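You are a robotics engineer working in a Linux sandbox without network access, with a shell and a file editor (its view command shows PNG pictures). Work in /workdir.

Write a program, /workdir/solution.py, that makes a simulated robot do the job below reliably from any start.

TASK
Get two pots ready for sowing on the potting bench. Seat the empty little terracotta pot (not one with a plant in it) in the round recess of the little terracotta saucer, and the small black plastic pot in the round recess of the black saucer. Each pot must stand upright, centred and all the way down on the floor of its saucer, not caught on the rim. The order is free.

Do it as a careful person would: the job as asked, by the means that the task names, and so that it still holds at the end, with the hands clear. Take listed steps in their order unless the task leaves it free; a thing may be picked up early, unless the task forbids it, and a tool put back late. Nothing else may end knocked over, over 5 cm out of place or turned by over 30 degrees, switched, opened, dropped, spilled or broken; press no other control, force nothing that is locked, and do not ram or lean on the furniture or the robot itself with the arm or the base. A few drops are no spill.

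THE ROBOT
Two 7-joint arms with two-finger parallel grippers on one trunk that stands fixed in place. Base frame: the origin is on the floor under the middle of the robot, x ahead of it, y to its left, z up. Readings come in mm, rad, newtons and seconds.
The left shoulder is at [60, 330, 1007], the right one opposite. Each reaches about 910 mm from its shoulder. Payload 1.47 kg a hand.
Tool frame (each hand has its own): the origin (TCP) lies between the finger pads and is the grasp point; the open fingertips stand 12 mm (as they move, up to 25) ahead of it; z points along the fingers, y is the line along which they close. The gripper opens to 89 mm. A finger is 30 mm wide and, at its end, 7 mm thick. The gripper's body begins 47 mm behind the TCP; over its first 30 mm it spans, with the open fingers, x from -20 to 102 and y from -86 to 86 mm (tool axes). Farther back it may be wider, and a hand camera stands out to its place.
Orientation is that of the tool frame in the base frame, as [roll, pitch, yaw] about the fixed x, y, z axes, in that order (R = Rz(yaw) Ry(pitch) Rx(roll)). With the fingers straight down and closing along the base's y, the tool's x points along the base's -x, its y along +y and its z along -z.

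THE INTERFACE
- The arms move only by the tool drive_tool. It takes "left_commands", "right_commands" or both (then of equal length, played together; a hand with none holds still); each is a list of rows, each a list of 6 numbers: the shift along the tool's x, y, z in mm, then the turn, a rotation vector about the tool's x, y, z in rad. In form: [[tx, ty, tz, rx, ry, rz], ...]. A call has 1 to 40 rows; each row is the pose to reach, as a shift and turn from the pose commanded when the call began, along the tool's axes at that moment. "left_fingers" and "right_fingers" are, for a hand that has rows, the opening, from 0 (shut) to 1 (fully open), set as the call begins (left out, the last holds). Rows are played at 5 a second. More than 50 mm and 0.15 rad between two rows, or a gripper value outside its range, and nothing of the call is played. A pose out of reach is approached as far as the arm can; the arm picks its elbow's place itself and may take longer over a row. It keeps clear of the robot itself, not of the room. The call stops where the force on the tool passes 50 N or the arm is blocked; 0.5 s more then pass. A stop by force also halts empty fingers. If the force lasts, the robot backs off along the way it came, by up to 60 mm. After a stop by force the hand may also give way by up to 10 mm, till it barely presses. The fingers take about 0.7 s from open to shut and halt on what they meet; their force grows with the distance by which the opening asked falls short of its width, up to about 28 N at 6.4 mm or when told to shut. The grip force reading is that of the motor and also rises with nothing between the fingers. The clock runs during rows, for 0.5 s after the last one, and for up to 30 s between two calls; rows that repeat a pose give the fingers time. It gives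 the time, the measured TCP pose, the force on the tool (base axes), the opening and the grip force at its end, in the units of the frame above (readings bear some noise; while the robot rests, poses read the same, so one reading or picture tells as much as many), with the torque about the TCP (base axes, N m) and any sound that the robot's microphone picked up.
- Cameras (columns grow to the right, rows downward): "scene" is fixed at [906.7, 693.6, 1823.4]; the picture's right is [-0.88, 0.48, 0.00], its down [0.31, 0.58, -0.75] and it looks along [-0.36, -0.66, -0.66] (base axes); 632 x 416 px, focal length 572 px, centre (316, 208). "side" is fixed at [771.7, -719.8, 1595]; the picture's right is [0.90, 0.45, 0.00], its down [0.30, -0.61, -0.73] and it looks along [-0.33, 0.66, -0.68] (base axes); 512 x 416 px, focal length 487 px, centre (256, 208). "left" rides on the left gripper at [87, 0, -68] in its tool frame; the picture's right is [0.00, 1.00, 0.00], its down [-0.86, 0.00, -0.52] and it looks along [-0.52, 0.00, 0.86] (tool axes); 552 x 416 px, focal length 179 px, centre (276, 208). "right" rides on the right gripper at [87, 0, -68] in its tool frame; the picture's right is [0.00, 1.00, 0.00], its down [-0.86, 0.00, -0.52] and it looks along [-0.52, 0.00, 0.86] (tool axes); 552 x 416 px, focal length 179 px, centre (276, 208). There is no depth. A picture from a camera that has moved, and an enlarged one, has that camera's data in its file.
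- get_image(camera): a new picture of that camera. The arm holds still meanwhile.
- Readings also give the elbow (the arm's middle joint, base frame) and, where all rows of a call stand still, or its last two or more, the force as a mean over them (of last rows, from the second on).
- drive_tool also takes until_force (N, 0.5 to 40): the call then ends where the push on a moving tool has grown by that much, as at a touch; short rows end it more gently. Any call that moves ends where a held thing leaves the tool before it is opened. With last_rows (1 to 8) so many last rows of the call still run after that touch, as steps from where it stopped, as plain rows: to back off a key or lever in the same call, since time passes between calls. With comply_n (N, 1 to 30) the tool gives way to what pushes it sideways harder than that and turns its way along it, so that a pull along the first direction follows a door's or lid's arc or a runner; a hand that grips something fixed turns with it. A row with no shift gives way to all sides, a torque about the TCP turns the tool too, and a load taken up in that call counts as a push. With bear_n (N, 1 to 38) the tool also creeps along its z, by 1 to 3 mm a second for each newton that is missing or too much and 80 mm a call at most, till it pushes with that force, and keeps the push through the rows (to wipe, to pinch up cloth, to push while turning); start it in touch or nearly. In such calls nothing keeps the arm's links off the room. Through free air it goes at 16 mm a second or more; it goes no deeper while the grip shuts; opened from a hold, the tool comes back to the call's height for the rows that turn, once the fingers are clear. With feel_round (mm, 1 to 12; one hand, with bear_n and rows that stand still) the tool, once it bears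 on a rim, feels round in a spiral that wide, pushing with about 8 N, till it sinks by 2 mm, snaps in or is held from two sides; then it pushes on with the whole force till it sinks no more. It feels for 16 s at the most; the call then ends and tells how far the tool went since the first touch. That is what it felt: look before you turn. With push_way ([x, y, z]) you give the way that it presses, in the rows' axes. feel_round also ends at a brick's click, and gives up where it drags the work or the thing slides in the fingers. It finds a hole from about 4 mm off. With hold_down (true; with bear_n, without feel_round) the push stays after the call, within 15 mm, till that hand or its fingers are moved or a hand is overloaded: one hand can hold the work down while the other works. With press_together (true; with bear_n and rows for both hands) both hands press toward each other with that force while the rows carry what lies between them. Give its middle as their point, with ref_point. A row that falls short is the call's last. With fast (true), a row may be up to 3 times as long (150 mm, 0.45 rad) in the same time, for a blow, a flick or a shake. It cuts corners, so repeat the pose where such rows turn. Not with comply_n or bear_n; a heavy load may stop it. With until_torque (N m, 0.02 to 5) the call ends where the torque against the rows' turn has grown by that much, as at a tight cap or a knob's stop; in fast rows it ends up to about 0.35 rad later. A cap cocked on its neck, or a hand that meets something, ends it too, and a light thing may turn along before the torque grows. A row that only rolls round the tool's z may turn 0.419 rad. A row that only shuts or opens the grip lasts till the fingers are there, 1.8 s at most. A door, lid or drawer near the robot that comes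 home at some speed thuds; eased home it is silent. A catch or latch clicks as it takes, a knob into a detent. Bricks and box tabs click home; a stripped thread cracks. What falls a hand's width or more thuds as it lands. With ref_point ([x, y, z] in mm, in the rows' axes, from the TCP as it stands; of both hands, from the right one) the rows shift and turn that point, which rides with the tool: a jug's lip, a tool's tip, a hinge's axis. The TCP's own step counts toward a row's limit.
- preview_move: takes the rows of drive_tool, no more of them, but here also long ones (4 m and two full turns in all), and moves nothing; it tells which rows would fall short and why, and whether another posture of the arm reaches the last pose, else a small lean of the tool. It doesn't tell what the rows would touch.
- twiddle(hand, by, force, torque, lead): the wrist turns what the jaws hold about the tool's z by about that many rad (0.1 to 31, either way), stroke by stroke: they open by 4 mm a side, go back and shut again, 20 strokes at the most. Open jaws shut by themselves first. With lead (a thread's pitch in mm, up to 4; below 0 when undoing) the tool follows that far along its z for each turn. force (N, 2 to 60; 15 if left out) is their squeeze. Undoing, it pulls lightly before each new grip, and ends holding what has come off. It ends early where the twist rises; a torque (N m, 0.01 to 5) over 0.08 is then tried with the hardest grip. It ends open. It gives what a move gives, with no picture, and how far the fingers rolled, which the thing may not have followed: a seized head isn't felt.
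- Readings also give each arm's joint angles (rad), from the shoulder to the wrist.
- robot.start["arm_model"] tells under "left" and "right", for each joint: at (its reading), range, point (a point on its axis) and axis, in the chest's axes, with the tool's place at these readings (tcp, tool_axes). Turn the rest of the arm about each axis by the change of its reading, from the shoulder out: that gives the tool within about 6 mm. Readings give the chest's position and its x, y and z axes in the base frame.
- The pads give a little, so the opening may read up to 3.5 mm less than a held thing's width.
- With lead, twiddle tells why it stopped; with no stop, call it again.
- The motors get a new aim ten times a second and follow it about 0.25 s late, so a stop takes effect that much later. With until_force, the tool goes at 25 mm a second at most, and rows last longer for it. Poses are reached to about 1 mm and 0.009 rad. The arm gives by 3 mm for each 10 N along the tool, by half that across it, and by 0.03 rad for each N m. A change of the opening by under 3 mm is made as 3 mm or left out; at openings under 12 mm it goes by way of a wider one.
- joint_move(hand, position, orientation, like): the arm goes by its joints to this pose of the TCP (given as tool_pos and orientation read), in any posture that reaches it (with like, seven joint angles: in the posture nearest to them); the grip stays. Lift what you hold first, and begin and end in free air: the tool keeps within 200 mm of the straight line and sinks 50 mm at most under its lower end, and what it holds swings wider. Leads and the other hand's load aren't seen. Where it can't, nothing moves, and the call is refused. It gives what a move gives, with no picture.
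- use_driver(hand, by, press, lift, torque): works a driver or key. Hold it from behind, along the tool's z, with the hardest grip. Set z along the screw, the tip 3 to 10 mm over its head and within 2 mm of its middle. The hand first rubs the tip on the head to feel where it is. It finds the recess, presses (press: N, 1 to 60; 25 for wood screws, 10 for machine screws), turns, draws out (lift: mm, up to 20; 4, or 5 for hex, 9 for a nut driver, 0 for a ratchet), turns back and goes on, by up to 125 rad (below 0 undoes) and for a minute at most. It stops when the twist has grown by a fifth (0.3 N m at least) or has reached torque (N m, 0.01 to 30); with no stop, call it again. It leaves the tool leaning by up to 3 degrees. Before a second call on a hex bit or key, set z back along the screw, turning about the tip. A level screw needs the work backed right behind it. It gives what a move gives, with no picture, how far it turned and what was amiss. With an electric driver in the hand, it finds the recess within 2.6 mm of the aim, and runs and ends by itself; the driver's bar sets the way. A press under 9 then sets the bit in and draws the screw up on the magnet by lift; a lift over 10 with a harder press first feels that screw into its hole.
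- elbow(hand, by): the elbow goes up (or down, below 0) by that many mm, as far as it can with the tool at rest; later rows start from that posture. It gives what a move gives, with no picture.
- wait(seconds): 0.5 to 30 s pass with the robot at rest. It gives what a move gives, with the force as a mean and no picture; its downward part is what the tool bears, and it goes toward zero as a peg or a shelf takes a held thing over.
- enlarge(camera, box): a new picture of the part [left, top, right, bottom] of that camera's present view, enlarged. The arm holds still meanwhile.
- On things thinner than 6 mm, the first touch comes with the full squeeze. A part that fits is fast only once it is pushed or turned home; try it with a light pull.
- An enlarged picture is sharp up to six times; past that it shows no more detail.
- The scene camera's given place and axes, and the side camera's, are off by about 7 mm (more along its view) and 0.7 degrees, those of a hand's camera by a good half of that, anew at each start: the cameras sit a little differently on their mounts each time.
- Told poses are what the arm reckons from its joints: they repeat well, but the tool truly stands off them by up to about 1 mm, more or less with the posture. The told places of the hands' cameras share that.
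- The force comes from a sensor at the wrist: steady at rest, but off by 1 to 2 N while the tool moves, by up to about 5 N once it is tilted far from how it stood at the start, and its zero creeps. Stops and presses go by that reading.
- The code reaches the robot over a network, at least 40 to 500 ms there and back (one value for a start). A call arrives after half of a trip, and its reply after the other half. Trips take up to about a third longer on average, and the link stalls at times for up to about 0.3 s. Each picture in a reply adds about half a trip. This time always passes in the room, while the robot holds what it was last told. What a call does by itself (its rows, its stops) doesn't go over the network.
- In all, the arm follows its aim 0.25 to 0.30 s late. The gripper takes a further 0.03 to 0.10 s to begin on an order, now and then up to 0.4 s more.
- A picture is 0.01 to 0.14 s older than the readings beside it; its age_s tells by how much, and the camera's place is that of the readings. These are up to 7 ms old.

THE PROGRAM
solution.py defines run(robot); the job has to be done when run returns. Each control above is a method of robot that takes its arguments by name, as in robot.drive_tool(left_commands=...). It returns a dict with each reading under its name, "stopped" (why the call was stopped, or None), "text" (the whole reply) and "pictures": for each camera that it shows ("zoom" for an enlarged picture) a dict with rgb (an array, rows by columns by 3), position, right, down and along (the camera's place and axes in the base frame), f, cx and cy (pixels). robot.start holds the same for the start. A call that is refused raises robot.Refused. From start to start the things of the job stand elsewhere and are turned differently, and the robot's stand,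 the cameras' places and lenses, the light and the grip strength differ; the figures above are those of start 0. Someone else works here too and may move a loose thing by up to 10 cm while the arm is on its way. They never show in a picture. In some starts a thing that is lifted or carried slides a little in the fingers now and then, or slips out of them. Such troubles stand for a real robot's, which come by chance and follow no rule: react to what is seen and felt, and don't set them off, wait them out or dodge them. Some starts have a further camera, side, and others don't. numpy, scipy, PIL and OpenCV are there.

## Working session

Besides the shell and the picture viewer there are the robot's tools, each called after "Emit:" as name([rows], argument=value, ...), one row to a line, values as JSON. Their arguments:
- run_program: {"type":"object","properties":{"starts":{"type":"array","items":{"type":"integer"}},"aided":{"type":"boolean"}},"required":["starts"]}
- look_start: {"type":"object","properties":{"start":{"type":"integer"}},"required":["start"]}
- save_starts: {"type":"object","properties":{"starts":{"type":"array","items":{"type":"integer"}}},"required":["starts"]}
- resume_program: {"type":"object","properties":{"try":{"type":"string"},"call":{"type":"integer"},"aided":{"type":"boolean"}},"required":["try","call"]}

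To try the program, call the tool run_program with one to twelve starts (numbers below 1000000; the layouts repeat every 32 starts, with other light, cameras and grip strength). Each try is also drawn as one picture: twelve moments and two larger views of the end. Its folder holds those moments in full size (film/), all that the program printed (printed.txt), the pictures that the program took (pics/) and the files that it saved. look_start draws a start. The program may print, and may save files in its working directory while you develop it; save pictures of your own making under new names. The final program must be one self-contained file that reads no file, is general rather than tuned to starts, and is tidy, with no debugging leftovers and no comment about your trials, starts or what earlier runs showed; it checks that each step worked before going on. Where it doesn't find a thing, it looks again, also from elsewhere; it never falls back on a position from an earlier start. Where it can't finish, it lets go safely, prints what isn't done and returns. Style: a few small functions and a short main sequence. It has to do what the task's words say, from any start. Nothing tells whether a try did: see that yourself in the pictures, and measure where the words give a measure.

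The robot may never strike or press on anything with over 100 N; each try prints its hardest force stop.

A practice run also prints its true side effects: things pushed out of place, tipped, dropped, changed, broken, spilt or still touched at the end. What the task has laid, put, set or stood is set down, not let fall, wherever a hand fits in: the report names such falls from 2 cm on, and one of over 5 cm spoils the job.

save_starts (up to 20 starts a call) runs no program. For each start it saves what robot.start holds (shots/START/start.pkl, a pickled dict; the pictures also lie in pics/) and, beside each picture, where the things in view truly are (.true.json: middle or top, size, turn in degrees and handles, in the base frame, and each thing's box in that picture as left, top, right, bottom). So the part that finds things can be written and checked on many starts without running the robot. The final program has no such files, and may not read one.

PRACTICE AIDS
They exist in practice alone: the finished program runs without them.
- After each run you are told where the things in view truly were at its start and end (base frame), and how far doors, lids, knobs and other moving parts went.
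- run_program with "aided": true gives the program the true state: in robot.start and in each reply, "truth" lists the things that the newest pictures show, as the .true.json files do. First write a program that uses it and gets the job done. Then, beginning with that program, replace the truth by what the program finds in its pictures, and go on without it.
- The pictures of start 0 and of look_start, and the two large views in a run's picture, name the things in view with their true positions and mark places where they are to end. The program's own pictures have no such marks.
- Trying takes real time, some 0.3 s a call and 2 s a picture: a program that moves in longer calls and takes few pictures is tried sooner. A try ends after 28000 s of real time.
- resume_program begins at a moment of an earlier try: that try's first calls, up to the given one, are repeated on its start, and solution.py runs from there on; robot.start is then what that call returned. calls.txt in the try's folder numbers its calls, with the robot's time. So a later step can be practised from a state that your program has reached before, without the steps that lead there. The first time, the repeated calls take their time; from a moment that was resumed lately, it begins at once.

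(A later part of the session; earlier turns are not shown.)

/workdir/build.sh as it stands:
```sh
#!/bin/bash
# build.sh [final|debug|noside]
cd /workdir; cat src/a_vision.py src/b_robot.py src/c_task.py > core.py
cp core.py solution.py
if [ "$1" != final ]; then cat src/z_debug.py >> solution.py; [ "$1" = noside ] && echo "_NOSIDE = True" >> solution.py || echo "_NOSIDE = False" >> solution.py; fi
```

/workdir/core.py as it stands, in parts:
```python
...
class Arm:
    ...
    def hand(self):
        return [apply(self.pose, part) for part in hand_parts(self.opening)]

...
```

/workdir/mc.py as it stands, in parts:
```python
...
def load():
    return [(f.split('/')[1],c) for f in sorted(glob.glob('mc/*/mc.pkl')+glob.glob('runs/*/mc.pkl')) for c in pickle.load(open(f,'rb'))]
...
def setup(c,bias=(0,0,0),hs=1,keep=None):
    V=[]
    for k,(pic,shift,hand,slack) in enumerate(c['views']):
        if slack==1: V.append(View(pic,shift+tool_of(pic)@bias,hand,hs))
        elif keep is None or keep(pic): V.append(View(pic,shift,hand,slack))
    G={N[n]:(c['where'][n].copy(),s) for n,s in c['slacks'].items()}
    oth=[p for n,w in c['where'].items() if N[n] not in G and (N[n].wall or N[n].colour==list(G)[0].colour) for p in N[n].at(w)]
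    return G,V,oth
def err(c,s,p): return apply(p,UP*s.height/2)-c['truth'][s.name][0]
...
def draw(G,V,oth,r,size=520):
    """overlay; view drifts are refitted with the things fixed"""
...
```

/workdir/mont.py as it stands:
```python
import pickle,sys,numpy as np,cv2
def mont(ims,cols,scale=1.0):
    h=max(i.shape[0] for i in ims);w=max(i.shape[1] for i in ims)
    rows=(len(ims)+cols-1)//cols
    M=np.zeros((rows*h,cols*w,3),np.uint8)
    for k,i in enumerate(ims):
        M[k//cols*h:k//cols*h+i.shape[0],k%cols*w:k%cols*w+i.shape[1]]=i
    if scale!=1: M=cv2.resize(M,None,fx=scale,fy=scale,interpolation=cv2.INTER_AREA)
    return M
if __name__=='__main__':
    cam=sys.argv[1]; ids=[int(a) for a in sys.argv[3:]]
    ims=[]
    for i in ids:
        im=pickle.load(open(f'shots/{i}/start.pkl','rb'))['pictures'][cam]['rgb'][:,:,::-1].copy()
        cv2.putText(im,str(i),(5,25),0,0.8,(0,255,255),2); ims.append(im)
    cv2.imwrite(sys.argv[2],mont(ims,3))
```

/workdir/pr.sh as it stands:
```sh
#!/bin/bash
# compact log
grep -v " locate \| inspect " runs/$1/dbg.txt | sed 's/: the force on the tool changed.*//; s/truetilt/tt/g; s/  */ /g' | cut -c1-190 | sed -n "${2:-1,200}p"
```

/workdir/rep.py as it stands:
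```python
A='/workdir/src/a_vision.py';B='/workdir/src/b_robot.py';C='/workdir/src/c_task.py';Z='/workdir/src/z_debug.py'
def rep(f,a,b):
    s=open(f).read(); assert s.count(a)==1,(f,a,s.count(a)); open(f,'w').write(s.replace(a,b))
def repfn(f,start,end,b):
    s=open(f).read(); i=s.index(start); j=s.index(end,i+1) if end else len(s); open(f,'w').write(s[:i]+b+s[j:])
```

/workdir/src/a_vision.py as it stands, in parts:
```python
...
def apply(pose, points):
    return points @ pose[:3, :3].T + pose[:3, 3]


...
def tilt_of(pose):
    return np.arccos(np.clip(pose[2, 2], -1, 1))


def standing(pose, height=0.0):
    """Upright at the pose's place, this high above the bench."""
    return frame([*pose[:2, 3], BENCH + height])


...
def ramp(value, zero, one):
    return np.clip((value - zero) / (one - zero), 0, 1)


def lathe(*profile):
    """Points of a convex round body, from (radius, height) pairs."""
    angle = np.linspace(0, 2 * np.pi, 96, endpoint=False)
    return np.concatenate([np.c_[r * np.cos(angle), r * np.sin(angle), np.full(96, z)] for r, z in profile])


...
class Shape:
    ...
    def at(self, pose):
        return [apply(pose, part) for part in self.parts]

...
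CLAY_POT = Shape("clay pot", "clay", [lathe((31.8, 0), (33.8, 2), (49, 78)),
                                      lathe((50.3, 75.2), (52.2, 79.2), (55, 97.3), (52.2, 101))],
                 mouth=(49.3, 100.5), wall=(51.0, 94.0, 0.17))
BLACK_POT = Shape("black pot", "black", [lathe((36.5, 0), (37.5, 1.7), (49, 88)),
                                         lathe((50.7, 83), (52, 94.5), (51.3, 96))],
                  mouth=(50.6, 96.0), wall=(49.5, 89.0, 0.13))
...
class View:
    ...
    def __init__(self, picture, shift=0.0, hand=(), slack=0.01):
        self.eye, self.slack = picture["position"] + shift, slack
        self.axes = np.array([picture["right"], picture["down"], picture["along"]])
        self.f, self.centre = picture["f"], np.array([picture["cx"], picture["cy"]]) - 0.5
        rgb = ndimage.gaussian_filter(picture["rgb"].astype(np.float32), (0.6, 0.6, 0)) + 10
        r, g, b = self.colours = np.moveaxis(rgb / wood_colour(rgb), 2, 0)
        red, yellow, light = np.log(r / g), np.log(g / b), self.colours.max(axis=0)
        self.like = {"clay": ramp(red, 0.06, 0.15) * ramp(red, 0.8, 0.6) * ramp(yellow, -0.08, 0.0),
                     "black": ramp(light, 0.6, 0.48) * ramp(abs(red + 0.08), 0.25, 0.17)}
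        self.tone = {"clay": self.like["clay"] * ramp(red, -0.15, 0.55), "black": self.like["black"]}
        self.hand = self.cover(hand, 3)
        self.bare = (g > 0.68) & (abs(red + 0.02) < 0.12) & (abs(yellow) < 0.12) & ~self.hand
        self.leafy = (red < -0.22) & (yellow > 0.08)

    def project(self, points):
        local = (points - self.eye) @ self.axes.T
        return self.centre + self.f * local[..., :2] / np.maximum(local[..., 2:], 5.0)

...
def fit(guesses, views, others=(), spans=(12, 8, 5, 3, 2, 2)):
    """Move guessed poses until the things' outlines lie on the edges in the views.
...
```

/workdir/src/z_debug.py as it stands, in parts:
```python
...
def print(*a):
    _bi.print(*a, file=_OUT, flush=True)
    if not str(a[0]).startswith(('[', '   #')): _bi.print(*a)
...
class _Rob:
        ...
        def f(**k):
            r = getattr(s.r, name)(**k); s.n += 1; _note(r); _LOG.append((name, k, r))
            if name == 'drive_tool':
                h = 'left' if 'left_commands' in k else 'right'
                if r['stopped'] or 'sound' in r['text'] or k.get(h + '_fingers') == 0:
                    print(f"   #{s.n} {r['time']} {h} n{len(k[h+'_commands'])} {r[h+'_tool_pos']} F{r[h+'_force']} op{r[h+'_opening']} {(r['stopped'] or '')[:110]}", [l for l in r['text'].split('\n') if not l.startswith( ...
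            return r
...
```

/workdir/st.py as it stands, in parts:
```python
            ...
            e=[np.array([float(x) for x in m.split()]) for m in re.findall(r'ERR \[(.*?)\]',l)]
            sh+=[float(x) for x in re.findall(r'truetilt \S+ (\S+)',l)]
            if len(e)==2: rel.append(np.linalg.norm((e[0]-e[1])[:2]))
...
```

View /workdir/runs/010_start40/film.png

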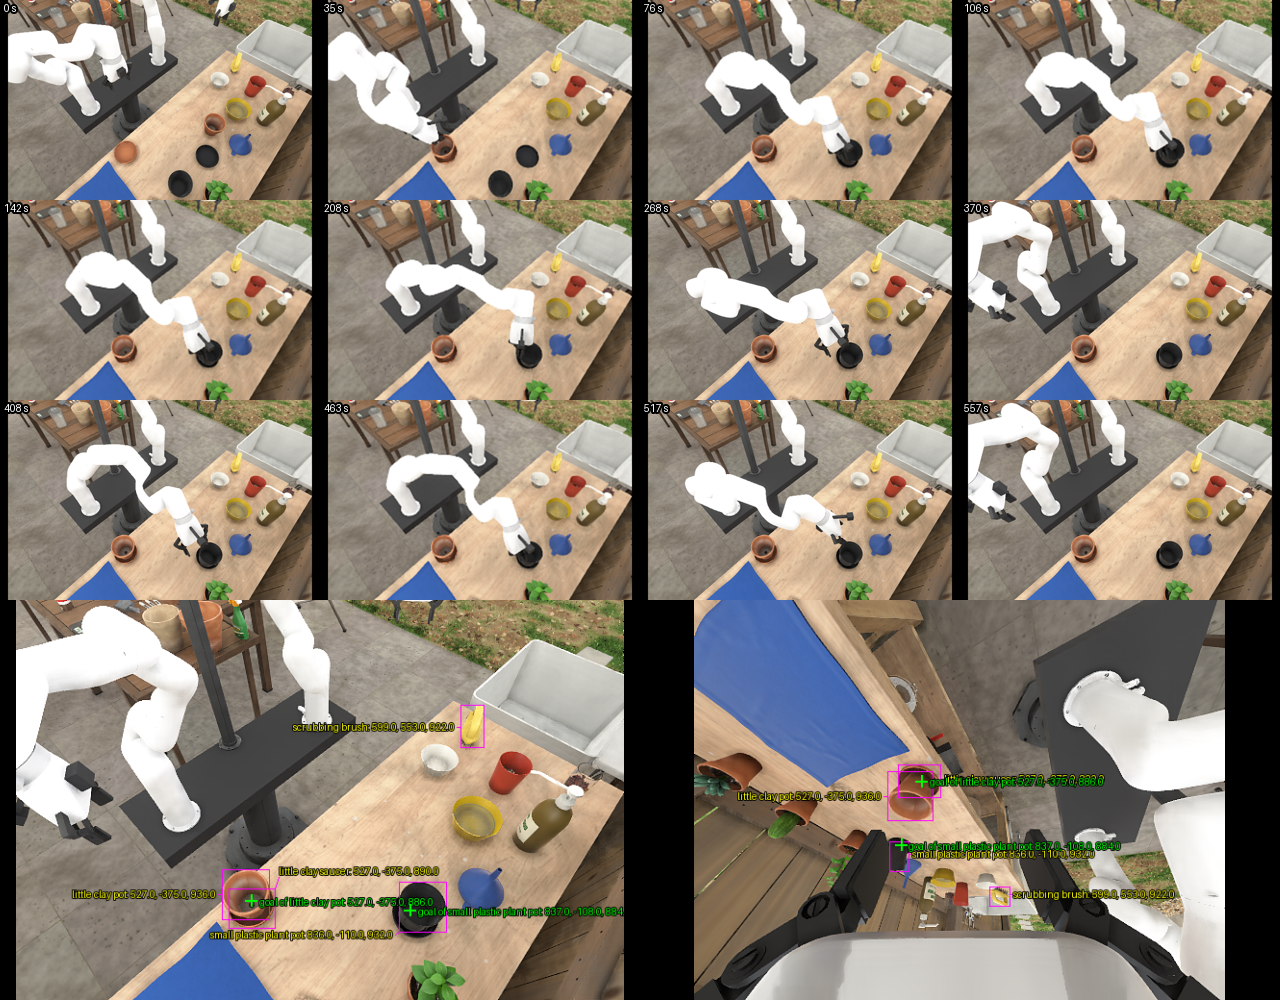

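```bash
cd /workdir && ./pr.sh 010_start40 12,48 | cut -c1-170; cat > ov.py <<'E'
from mc import *
ims=[]
for a in sys.argv[1:]:
    run,ns=a.split(':')
    for c in pickle.load(open(f'runs/{run}/mc.pkl','rb')):
        if c['n'] in eval('['+ns+']'):
            G,V,oth=setup(c)
            for s in G:
                if not s.wall: G[s]=(standing(G[s][0]),G[s][1])
            r=fit(G,V,oth); print(run,c['n'],[(err(c,s,r[s][0]),round(float(r[s][1]),2)) for s in G]); ims+=draw(G,V,oth,r,440)
cv2.imwrite('v/a.png',mont(ims,4))
E
```

```text
[25] make_plan black pot right direct True cost 6.7 posture [545.9 1. ] pitch 40
[28] make_plan black pot right direct True cost 5.8 posture [565.3 1.2] pitch 40
[31] is_seated black pot False off [ -11.2 -258.8 -3.8]
[33] measure black pot [ 822.1 -362.6 881.1] tilt 0.1 ERR [-1. -0.6 1.1] tt 0 0.88
[35] measure black pot [ 821.4 -362.9 881.4] tilt 0.2 ERR [-1.7 -0.9 1.4] tt 0 0.79
 #37 63.0 right n4 [777.9, -386.3, 970.8] F[0.6, 0.0, -0.3] op9.5 
[40] measure black pot [ 825.3 -360.5 921.7] tilt 5.4 ERR [-2.1 0.7 1.5] tt 8 0.97
[43] measure black pot [836.7 -99.9 912.7] tilt 2.6 ERR [-1.6 0.4 0.7] tt 5 0.94 | black saucer [ 834.9 -109.2 880. ] tilt 0.0 ERR [ 2.9 -4.2 -0. ] tt 0 0.68
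[46] measure black pot [ 833. -110.3 914.5] tilt 2.6 ERR [-1.2 1.8 -0.5] tt 3 0.97 | black saucer [ 833.9 -105.4 880. ] tilt 0.0 ERR [ 1.9 -0.4 0. ] tt 0 1.00
[49] measure black pot [ 834.6 -106.2 894.7] tilt 1.3 ERR [-1.5 0.5 0.7] tt 5 0.94 | black saucer [ 833.8 -109.3 880. ] tilt 0.0 ERR [ 1.8 -4.3 -0. ] tt 0 0.78
 #51 79.6 right n15 [815.7, -153.3, 978.6] F[0.9, -0.3, 0.5] op9.1 stopped in row 7 (right hand)
[55] measure black pot [ 835.1 -109.8 884.2] tilt 0.1 ERR [0.1 1.2 0.2] tt 0 0.97 | black saucer [ 831.9 -104.2 880. ] tilt 0.0 ERR [-0.1 0.8 -0. ] tt 0 0.97
[55] is_seated black pot False off [ 3.1 -5.5 0.2]
[55] make_plan black pot right direct True cost 6.6 posture [581.1 0.6] pitch 40
[59] measure black pot [ 835.4 -110.1 884.2] tilt 0.0 ERR [0.4 0.8 0.2] tt 0 0.95 | black saucer [ 832.2 -104.5 879.9] tilt 0.0 ERR [ 0.2 0.5 -0.1] tt 0 1.00
[59] is_seated black pot False off [ 3.3 -5.6 0.2]
[61] measure black pot [ 835.4 -110.1 884.5] tilt 0.1 ERR [0.4 1. 0.5] tt 0 0.87
[63] measure black pot [ 835.4 -110.6 884.7] tilt 0.1 ERR [0.5 0.5 0.7] tt 0 0.95
 #65 98.2 right n4 [821.7, -158.4, 973.8] F[0.5, -0.2, -0.1] op9.9 
[68] measure black pot [ 834.2 -102.9 921.2] tilt 8.2 ERR [-1.7 1.7 -0.3] tt 8 0.98
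[71] measure black pot [ 839.5 -104.5 915.2] tilt 5.8 ERR [-1.2 0.4 0.9] tt 9 0.92 | black saucer [ 833.7 -106.2 880. ] tilt 0.0 ERR [ 1.7 -1.2 0. ] tt 0 0.96
[74] measure black pot [ 834.5 -106.5 915.8] tilt 0.7 ERR [-1.1 0.6 0.8] tt 4 0.93 | black saucer [ 832.9 -106.4 880. ] tilt 0.0 ERR [ 0.9 -1.4 0. ] tt 0 0.96
[77] measure black pot [ 833.4 -106.2 892.6] tilt 0.4 ERR [-1.3 0.7 0.6] tt 3 0.95 | black saucer [ 834.7 -110. 880. ] tilt 0.0 ERR [ 2.7 -5. -0. ] tt 0 0.72
 #79 112.9 right n15 [815.6, -153.3, 979.0] F[0.9, -0.5, 0.2] op8.7 stopped in row 7 (right hand)
[83] measure black pot [ 835.1 -112.9 884.2] tilt 0.1 ERR [-0.9 0.1 0.2] tt 0 0.97 | black saucer [ 831.6 -104.7 880. ] tilt 0.0 ERR [-0.4 0.3 -0. ] tt 0 0.93
[83] is_seated black pot False off [ 3.5 -8.1 0.2]
[83] make_plan black pot right direct True cost 6.4 posture [580.2 0.6] pitch 40
[87] measure black pot [ 835.6 -112.7 884.2] tilt 0.1 ERR [-0.4 0.3 0.2] tt 0 0.93 | black saucer [ 832. -104.3 880. ] tilt 0.0 ERR [-0. 0.7 -0. ] tt 0 1.00
[87] is_seated black pot False off [ 3.6 -8.3 0.2]
[89] measure black pot [ 835.3 -113.7 885.4] tilt 0.1 ERR [-0.6 -0.8 1.4] tt 0 0.92
[91] measure black pot [ 835. -113.6 885.3] tilt 0.1 ERR [-0.9 -0.6 1.3] tt 0 0.93
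 #93 131.7 right n4 [821.3, -160.9, 974.6] F[0.6, -0.4, -0.1] op9.1 
[96] measure black pot [ 833.1 -104.4 919.6] tilt 8.3 ERR [-1.8 2. 0.1] tt 7 0.97
[99] measure black pot [ 834.5 -104.8 917.9] tilt 2.9 ERR [-1.7 1.3 0.8] tt 7 0.96 | black saucer [ 833.9 -106.2 880. ] tilt 0.0 ERR [ 1.9 -1.2 0. ] tt 0 0.96
[102] measure black pot [ 834.1 -106.4 892.7] tilt 0.4 ERR [-2. 1.3 0.7] tt 4 0.92 | black saucer [ 833.6 -106.4 880. ] tilt 0.0 ERR [ 1.6 -1.4 0. ] tt 0 0.96
 #104 143.8 right n15 [815.9, -150.2, 977.9] F[0.7, -0.3, 0.8] op9.1 stopped in row 6 (right hand)
[108] measure black pot [ 835.2 -108. 884.2] tilt 0.1 ERR [ 0.2 -0.1 0.2] tt 0 0.98 | black saucer [ 832.1 -104.5 880. ] tilt 0.0 ERR [ 0.1 0.5 -0. ] tt 0 1.00
```

```bash
cd /workdir && python ov.py 010_start40:43,49,77 010_start36:86,91 010_start40:55
```

```text
010_start40 43 [(array([-1.6,  0.4,  0.7]), 0.94), (array([ 2.9, -4.2, -0. ]), 0.68)]
010_start40 49 [(array([-1.5,  0.5,  0.7]), 0.94), (array([ 1.8, -4.3, -0. ]), 0.78)]
010_start40 77 [(array([-1.3,  0.7,  0.6]), 0.95), (array([ 2.7, -5. , -0. ]), 0.72)]
010_start36 86 [(array([-2.2,  1. ,  2.3]), 0.97), (array([1.2, 2.4, 0. ]), 0.61)]
010_start36 91 [(array([-1.8,  1.2,  3. ]), 0.93), (array([0.6, 2.1, 0. ]), 0.56)]
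010_start40 55 [(array([0.1, 1.2, 0.2]), 0.97), (array([-0.1,  0.8, -0. ]), 0.97)]
```

View /workdir/v/a.png

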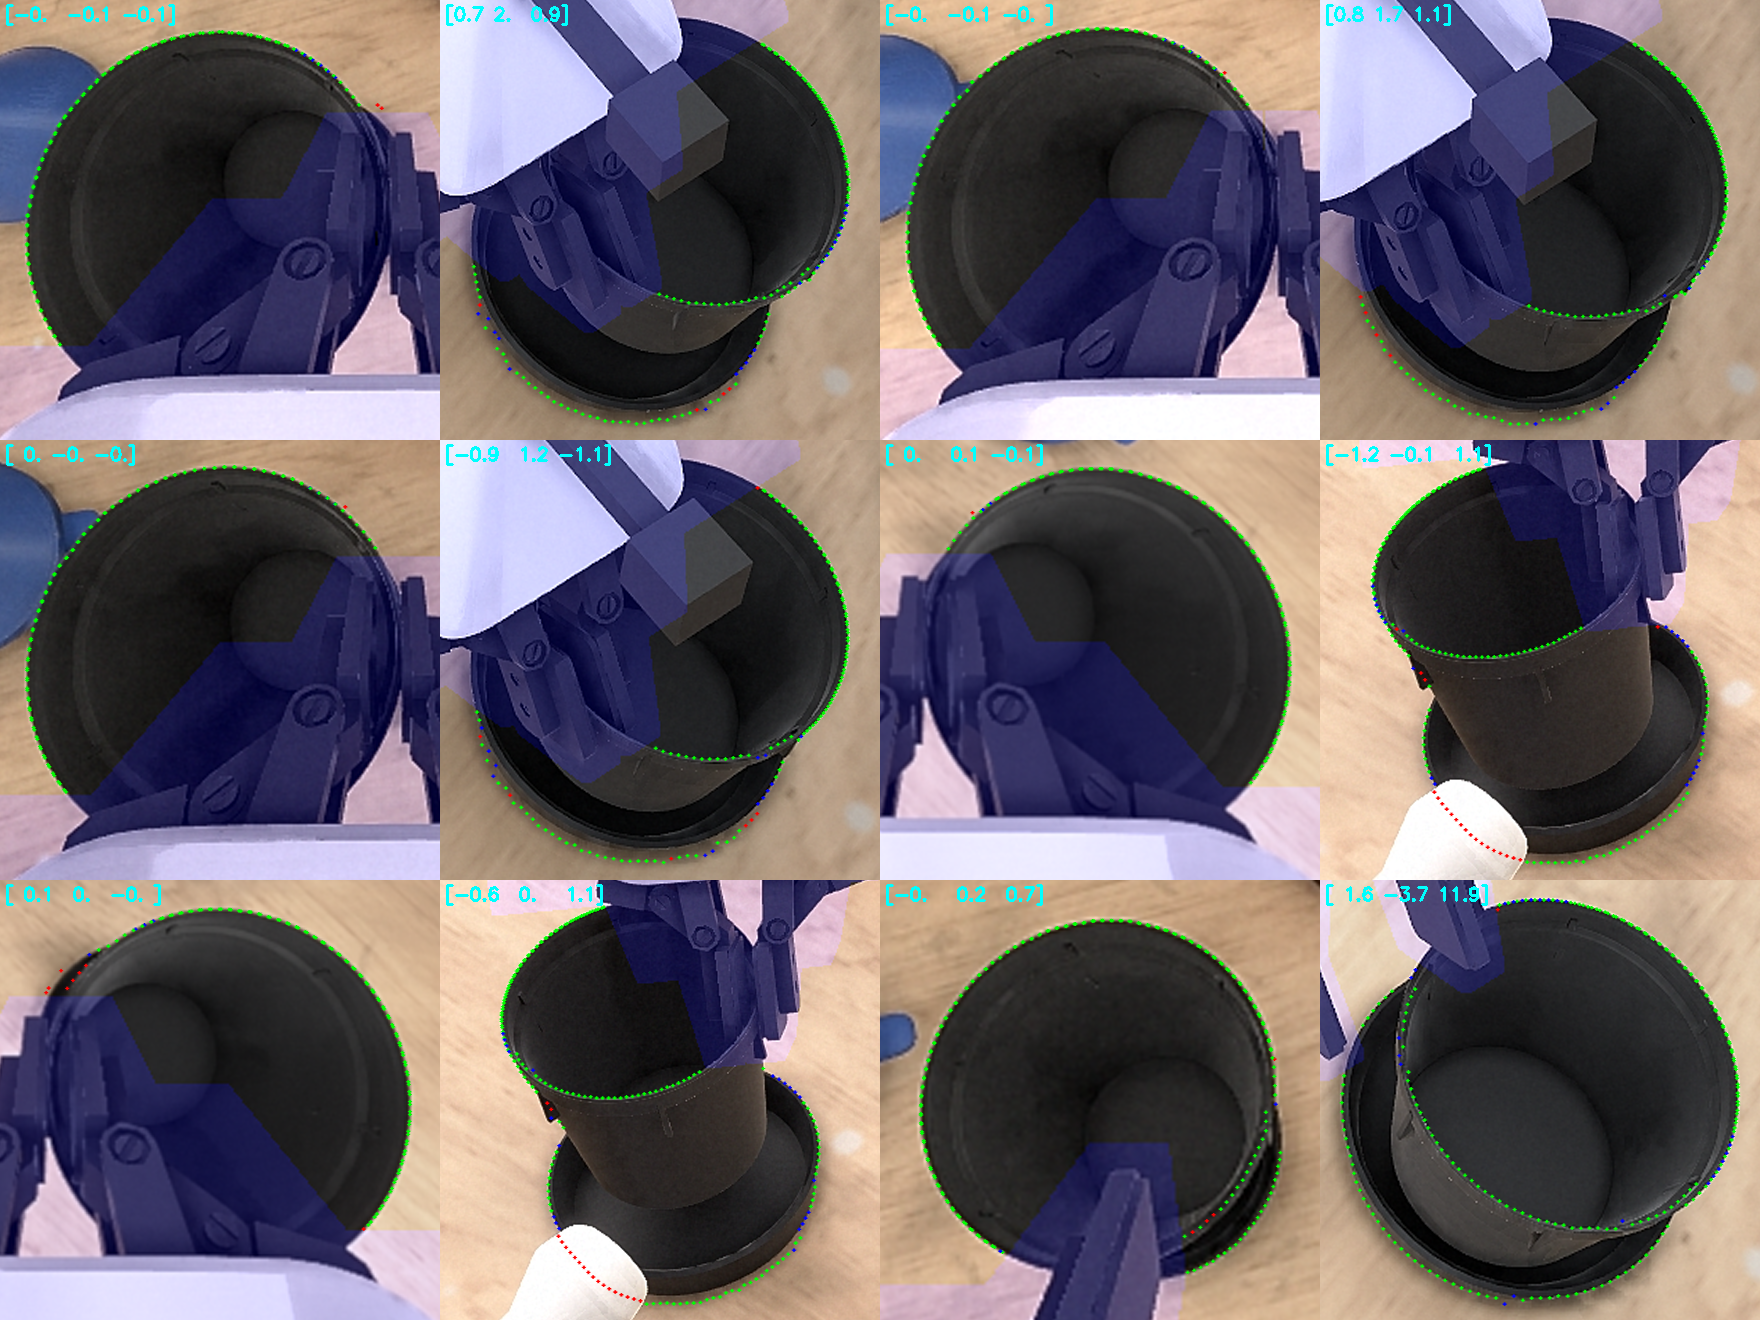

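```bash
cd /workdir && cat > ev.py <<'E'
from mc import *
import collections
C=[x for x in load() if len(x[1]['slacks'])==2 and x[0]>='009']
def scene(p): return p['rgb'].shape[1]==632
def job(a):
    k,keep=a; run,c=C[k]
    G,V,oth=setup(c,keep=keep)
    pot,sau=list(G); held=G[pot][1][2]>.01
    G[sau]=(standing(G[sau][0]),G[sau][1])
    r=fit(G,V,oth); a,b=err(c,pot,r[pot][0]),err(c,sau,r[sau][0])
    return np.r_[a-b,held,r[pot][1],r[sau][1],pot is CLAY_POT,np.degrees(tilt_of(r[pot][0]))-c['truth'][pot.name][1]]
if __name__=='__main__':
  with Pool(2) as P:
    for name,ks,keep in (('both',[k for k in range(len(C)) if len(C[k][1]['views'])>2 and C[k][0][:3]!='010'],None),('scene',list(range(len(C))),scene)):
        R=np.array(P.map(job,[(k,keep) for k in ks])); d=norm(R[:,:2],axis=1); h=R[:,3]>0; cl=R[:,6]>0
        print(name,len(ks),' '.join(f"{n} rms {np.sqrt(np.mean(d[m]**2)):.2f} max {d[m].max():.1f} sh {np.nanmean(R[m,4]):.3f} {np.nanmean(R[m,5]):.3f} tilt {np.sqrt(np.mean(R[m,7]**2)):.1f} |" for n,m in(('heldC',h&cl),('heldB',h&~cl),('seatC',~h&cl),('seatB',~h&~cl))))
        if len(sys.argv)>1:
            cnt=collections.Counter()
            for k,r in zip(ks,R):
                if norm(r[:2])>2.8 or min(r[4:6])<.75:
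                    cnt[C[k][0]]+=1
                    if cnt[C[k][0]]<4: print('   ',C[k][0],C[k][1]['n'],r.round(2).tolist())
            print(dict(cnt))
E
time python ev.py
python - <<'E'
from rep import *
rep(A,'''        self.tone = {"clay": self.like["clay"] * ramp(red, -0.15, 0.55), "black": self.like["black"]}
''','''        self.tone = {"clay": self.like["clay"] * ramp(red, -0.15, 0.55),    # graded, so that shadows count less
                     "black": self.like["black"] * ramp(light, 0.7, 0.1)}
''')
E
./build.sh noside; python ev.py v; python - <<'E'
import pickle,glob
print([ (f.split('/')[1],'side' in pickle.load(open(f,'rb'))[0][2]['pictures']) for f in glob.glob('runs/010_start[345]*/log.pkl')])
E
```

```text
both 104 heldC rms 0.96 max 1.8 sh 0.998 0.994 tilt 0.5 | heldB rms 0.76 max 1.4 sh 0.960 0.996 tilt 0.6 | seatC rms 0.71 max 1.7 sh 0.998 0.990 tilt 0.1 | seatB rms 0.72 max 1.0 sh 0.951 0.992 tilt 0.1 |
scene 302 heldC rms 1.05 max 2.4 sh 0.992 0.983 tilt 0.5 | heldB rms 3.65 max 8.6 sh 0.946 0.915 tilt 1.7 | seatC rms 1.16 max 3.6 sh 0.995 0.973 tilt 0.1 | seatB rms 1.92 max 5.4 sh 0.935 0.925 tilt 0.1 |
both 104 heldC rms 0.96 max 1.8 sh 0.998 0.994 tilt 0.5 | heldB rms 0.76 max 1.4 sh 0.958 0.996 tilt 0.6 | seatC rms 0.71 max 1.7 sh 0.998 0.990 tilt 0.1 | seatB rms 0.72 max 1.0 sh 0.953 0.993 tilt 0.1 |
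{}
scene 302 heldC rms 1.05 max 2.4 sh 0.992 0.983 tilt 0.5 | heldB rms 2.33 max 5.1 sh 0.948 0.946 tilt 1.5 | seatC rms 1.16 max 3.6 sh 0.995 0.973 tilt 0.1 | seatB rms 1.08 max 4.9 sh 0.938 0.952 tilt 0.1 |
    010_start16 70 [-1.16, -3.37, 0.65, 0.0, 1.0, 0.71, 1.0, 0.23]
    010_start16 84 [-0.99, -2.73, 0.71, 0.0, 1.0, 0.7, 1.0, 0.21]
    010_start40 43 [-1.92, -3.44, 0.55, 1.0, 0.92, 0.75, 0.0, -1.92]
    010_start40 46 [-3.23, 2.29, -0.89, 1.0, 0.98, 1.0, 0.0, -0.04]
    010_start40 49 [-3.39, -2.87, -0.4, 1.0, 0.96, 0.93, 0.0, -4.56]
{'010_start16': 2, '010_start40': 24}
[('010_start36', True), ('010_start40', True), ('010_start34', True), ('010_start51', True), ('010_start39', True)]
real	0m24.120s
user	0m44.560s
sys	0m1.968s
```

```bash
cd /workdir && grep -n -B5 -A3 "out of reach" runs/010_start51/dbg.txt runs/010_start40/dbg.txt | sed 's/runs.010_//; s/dbg.txt//; s/truetilt/tt/g; s/  */ /g' | cut -c1-190; cat > cl.py <<'E'
import pickle,sys,numpy as np
L=pickle.load(open(f'runs/{sys.argv[1]}/log.pkl','rb'))
for i in range(int(sys.argv[2]),int(sys.argv[3])+1):
    n,k,r=L[i]
    if n=='drive_tool':
        h='left' if 'left_commands' in k else 'right'
        print(i,r['time'],h,len(k[h+'_commands']),r[h+'_tool_pos'],r[h+'_orientation'],'op',r[h+'_opening'],r[h+'_joint angles'],r['stopped'],[l[:300] for l in r['text'].split('\n') if not l.startswith(('left','right','chest','time'))])
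    else: print(i,n,k)
E
python ov.py 010_start16:70,84 010_start40:49
```

```text
start51/-16-[9] measure black pot [ 854.8 -331.3 880.4] tilt 0.1 ERR [ 0.9 -0.2 0.4] tt 0 0.84
start51/-17-[11] measure black pot [ 854.8 -331. 880.6] tilt 0.1 ERR [0.9 0. 0.6] tt 0 0.88
start51/-18- #13 24.9 right n4 [812.1, -306.6, 969.1] F[0.4, -0.4, 0.6] op9.6 
start51/-19-[16] measure black pot [ 865.2 -333.1 921.9] tilt 8.7 ERR [0.5 0.3 1.3] tt 8 0.94
start51/-20-[16] inspect True rim in tool [ 7.9 46.4 -3.1]
start51/:21:Looking again: the right arm did not get there: out of reach
start51/-22- #19 38.1 right n40 [815.9, -309.2, 969.6] F[0.6, -0.1, 1.1] op9.2 stopped in row 34 (right hand): the force on the tool changed by as much as was asked; the commanded pose now 
start51/-23-[25] locate clay pot near [643 160] -> [645.7 152.9 879.9] tilt 0.1 ERR [ 5.7 -6.1 0.4] tt 0 [0.86, 0.97, 0.86]
start51/-24-[25] locate black pot near [ 865 -333] -> [ 880.7 -326.2 880.1] tilt 0.0 ERR [18.7 4.8 0.1] tt 0 [0.95, 0.8, 0.95]
--
start40/-121-[146] measure black pot [ 838. -113.1 885. ] tilt 0.1 ERR [-0.9 -0.1 1. ] tt 0 0.89
start40/-122-[148] measure black pot [ 837.9 -113.4 885.1] tilt 0.2 ERR [-1. -0.4 1.1] tt 0 0.95
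start40/-123- #150 207.6 right n4 [797.2, -140.8, 974.0] F[0.8, -0.3, 0.0] op9.5 
start40/-124-[153] measure black pot [ 843.1 -107.5 920.2] tilt 8.6 ERR [ 0.9 1.7 -0.4] tt 7 0.99
start40/-125-[153] inspect True rim in tool [ 8. -47.9 1. ]
start40/:126:Looking again: the right arm did not get there: out of reach
start40/-127- #156 219.6 right n40 [796.3, -141.0, 973.0] F[1.1, -0.5, 0.4] op9.5 stopped in row 30 (right hand): the force on the tool changed by as much as was asked; the commanded pose no
start40/-128-[163] measure clay pot [ 527.6 -376.2 886.4] tilt 0.0 ERR [ 0.7 -1.2 0.9] tt 0 1.00 | clay saucer [ 527.7 -376.3 879.9] tilt 0.0 ERR [ 0.7 -1.3 -0.1] tt 0 1.00
start40/-129-[163] is_seated clay pot True off [-0.1 0.1 0.4]
010_start16 70 [(array([ 0.6, -1.4,  0.6]), 1.0), (array([ 1.8,  2. , -0.1]), 0.71)]
010_start16 84 [(array([-0.1, -2.1,  0.6]), 1.0), (array([ 0.9,  0.6, -0.1]), 0.7)]
010_start40 49 [(array([-1.5,  1.5, -0.4]), 0.96), (array([1.9, 4.4, 0. ]), 0.93)]
```

View /workdir/v/a.png

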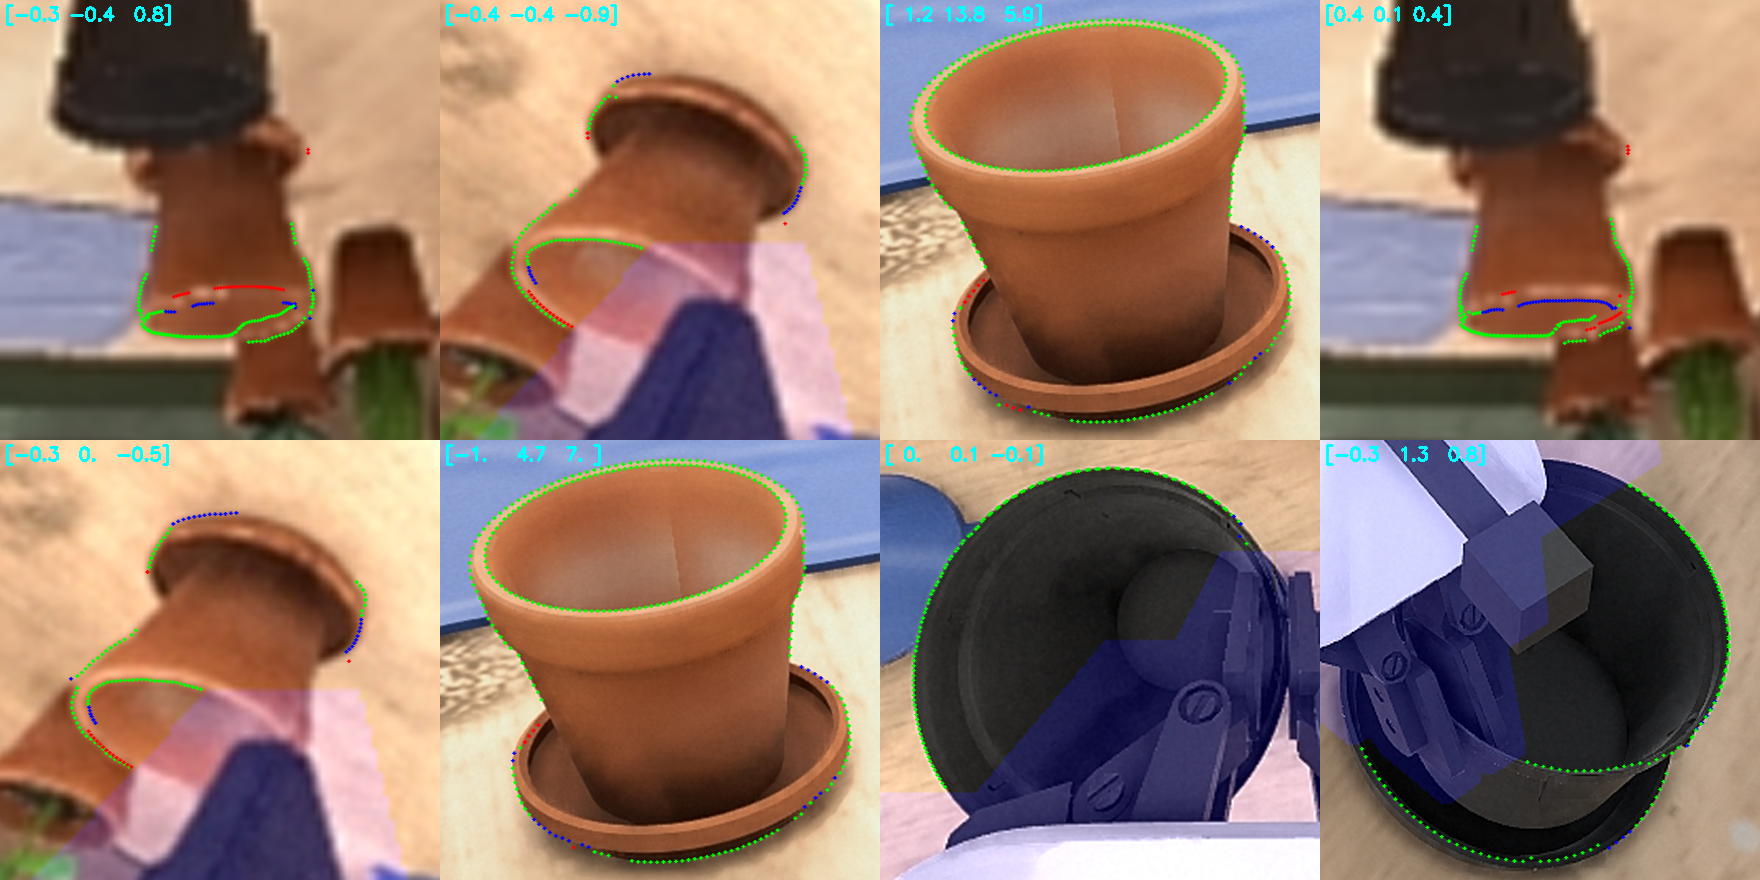

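```bash
cd /workdir && cat > t_like.py <<'E'
from mc import *
ims=[]
for a in sys.argv[1:]:
    run,n,k=a.split(':')
    for c in pickle.load(open(f'runs/{run}/mc.pkl','rb')):
        if c['n']==int(n):
            G,V,oth=setup(c); v=V[int(k)]
            r,g,b=v.colours
            P=np.clip(v.project(np.concatenate([p for s in G for p in s.at(G[s][0])])),0,v.hand.shape[::-1]); m=(P.min(0)+P.max(0))/2; z=400/((P.max(0)-P.min(0)).max()+40)
            M=np.array([[z,0,200-z*m[0]],[0,z,200-z*m[1]]]); rs=lambda im: cv2.warpAffine(im,M,(400,400))
            gr=lambda a: np.dstack([np.clip(a*255,0,255).astype(np.uint8)]*3)
            light=v.colours.max(0)
            ims+=[rs((255*(v.rgb[:,:,::-1]/255)**.6).astype(np.uint8)),rs(gr(v.tone['black'])),rs(gr(light*1.5)),rs(gr(np.log(r/b)/.8+.7))]
cv2.imwrite('v/a.png',mont(ims,4))
E
python t_like.py 010_start40:49:1 010_start36:86:1 009_start3:50:0
```

```text
(no output)
```

View /workdir/v/a.png

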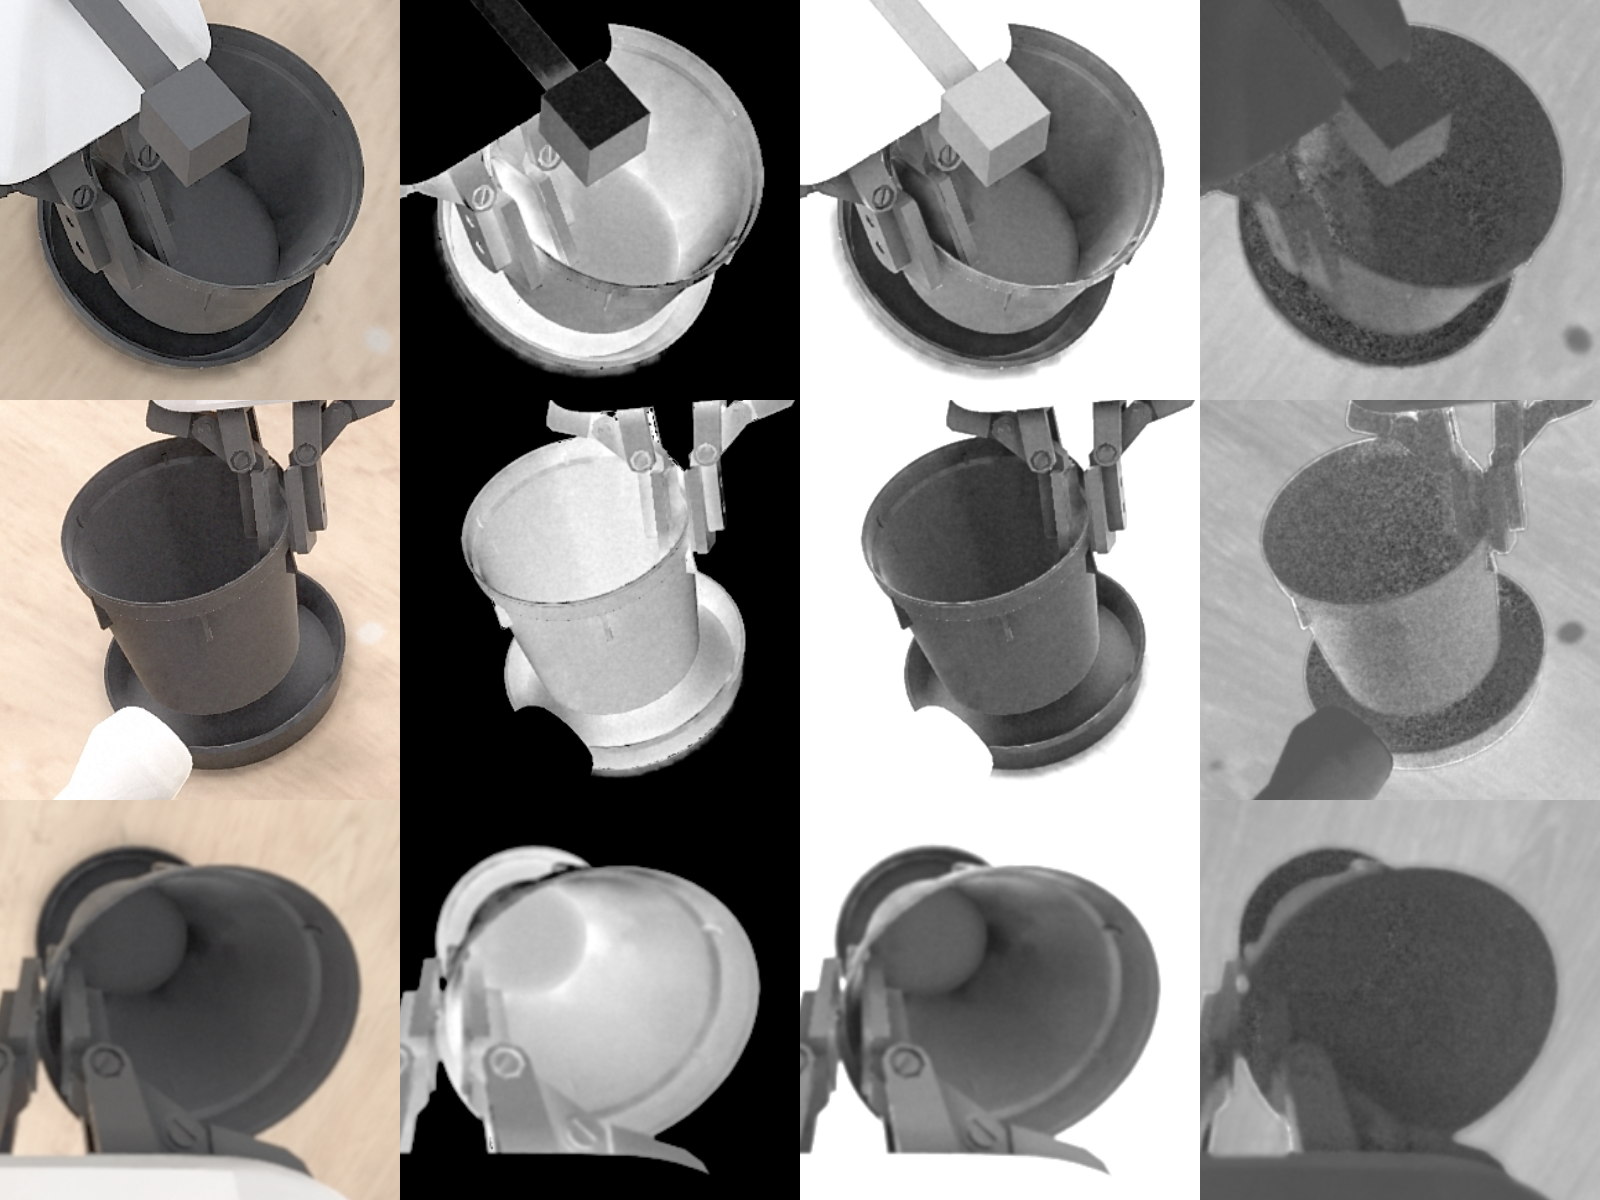

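```bash
cd /workdir && cp core.py core_bak.py && for r in "0.6, 0.3" "0.55, 0.35" "0.5, 0.35" "0.65, 0.25"; do sed "s/ramp(light, 0.7, 0.1)/ramp(light, $r)/" core_bak.py > core.py; echo $r; python ev.py | sed 's/heldC[^|]*|//; s/seatC[^|]*|//'; done; cp core_bak.py core.py
```

```text
0.6, 0.3
both 104  heldB rms 0.76 max 1.4 sh 0.963 0.995 tilt 0.6 |  seatB rms 0.71 max 1.0 sh 0.954 0.993 tilt 0.1 |
scene 302  heldB rms 2.48 max 5.0 sh 0.945 0.964 tilt 1.4 |  seatB rms 0.96 max 2.1 sh 0.939 0.954 tilt 0.1 |
0.55, 0.35
both 104  heldB rms 0.76 max 1.4 sh 0.957 0.995 tilt 0.6 |  seatB rms 0.71 max 1.1 sh 0.955 0.994 tilt 0.1 |
scene 302  heldB rms 2.50 max 5.0 sh 0.946 0.962 tilt 1.5 |  seatB rms 0.97 max 2.2 sh 0.940 0.953 tilt 0.1 |
0.5, 0.35
both 104  heldB rms 0.76 max 1.4 sh 0.957 0.996 tilt 0.6 |  seatB rms 0.71 max 1.1 sh 0.954 0.993 tilt 0.1 |
scene 302  heldB rms 2.50 max 5.1 sh 0.942 0.951 tilt 1.4 |  seatB rms 0.97 max 2.1 sh 0.938 0.951 tilt 0.1 |
0.65, 0.25
both 104  heldB rms 0.75 max 1.4 sh 0.960 0.995 tilt 0.6 |  seatB rms 0.72 max 1.0 sh 0.953 0.993 tilt 0.1 |
scene 302  heldB rms 2.53 max 5.1 sh 0.946 0.964 tilt 1.5 |  seatB rms 0.96 max 2.2 sh 0.939 0.954 tilt 0.1 |
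```

```bash
cd /workdir && sed -i 's/ramp(light, 0.7, 0.1)/ramp(light, 0.6, 0.3)/' src/a_vision.py && ./build.sh noside && cat > t_floor.py <<'E'
from mc import *
C=[x for x in load() if len(x[1]['slacks'])==2 and x[0]>='009' and 'black pot' in x[1]['slacks'] and x[1]['slacks']['black pot'][2]>.01]
ims=[];last=None
for run,c in C:
    if run==last or not (run[:3]=='009' or run[-2:] in ('40','36')): continue
    last=run
    G,V,oth=setup(c); r=fit(G,V,oth); P=r[BLACK_POT][0]; v=V[0]
    pts=v.project(apply(P,lathe((35.5,2)))); m=pts.mean(0); z=300/((pts.max(0)-pts.min(0)).max()+40)
    M=np.array([[z,0,150-z*m[0]],[0,z,150-z*m[1]]]); im=cv2.warpAffine(np.clip(v.rgb[:,:,::-1]*3.,0,255).astype(np.uint8),M,(300,300),flags=cv2.INTER_CUBIC)
    for p in pts[::3]: cv2.circle(im,tuple(np.round((M@np.r_[p,1])*8).astype(int)),8,(0,255,0),-1,16,3)
    cv2.putText(im,run,(5,15),0,.5,(0,0,255),1); ims.append(im)
cv2.imwrite('v/a.png',mont(ims,5))
E
python t_floor.py
```

```text
(no output)
```

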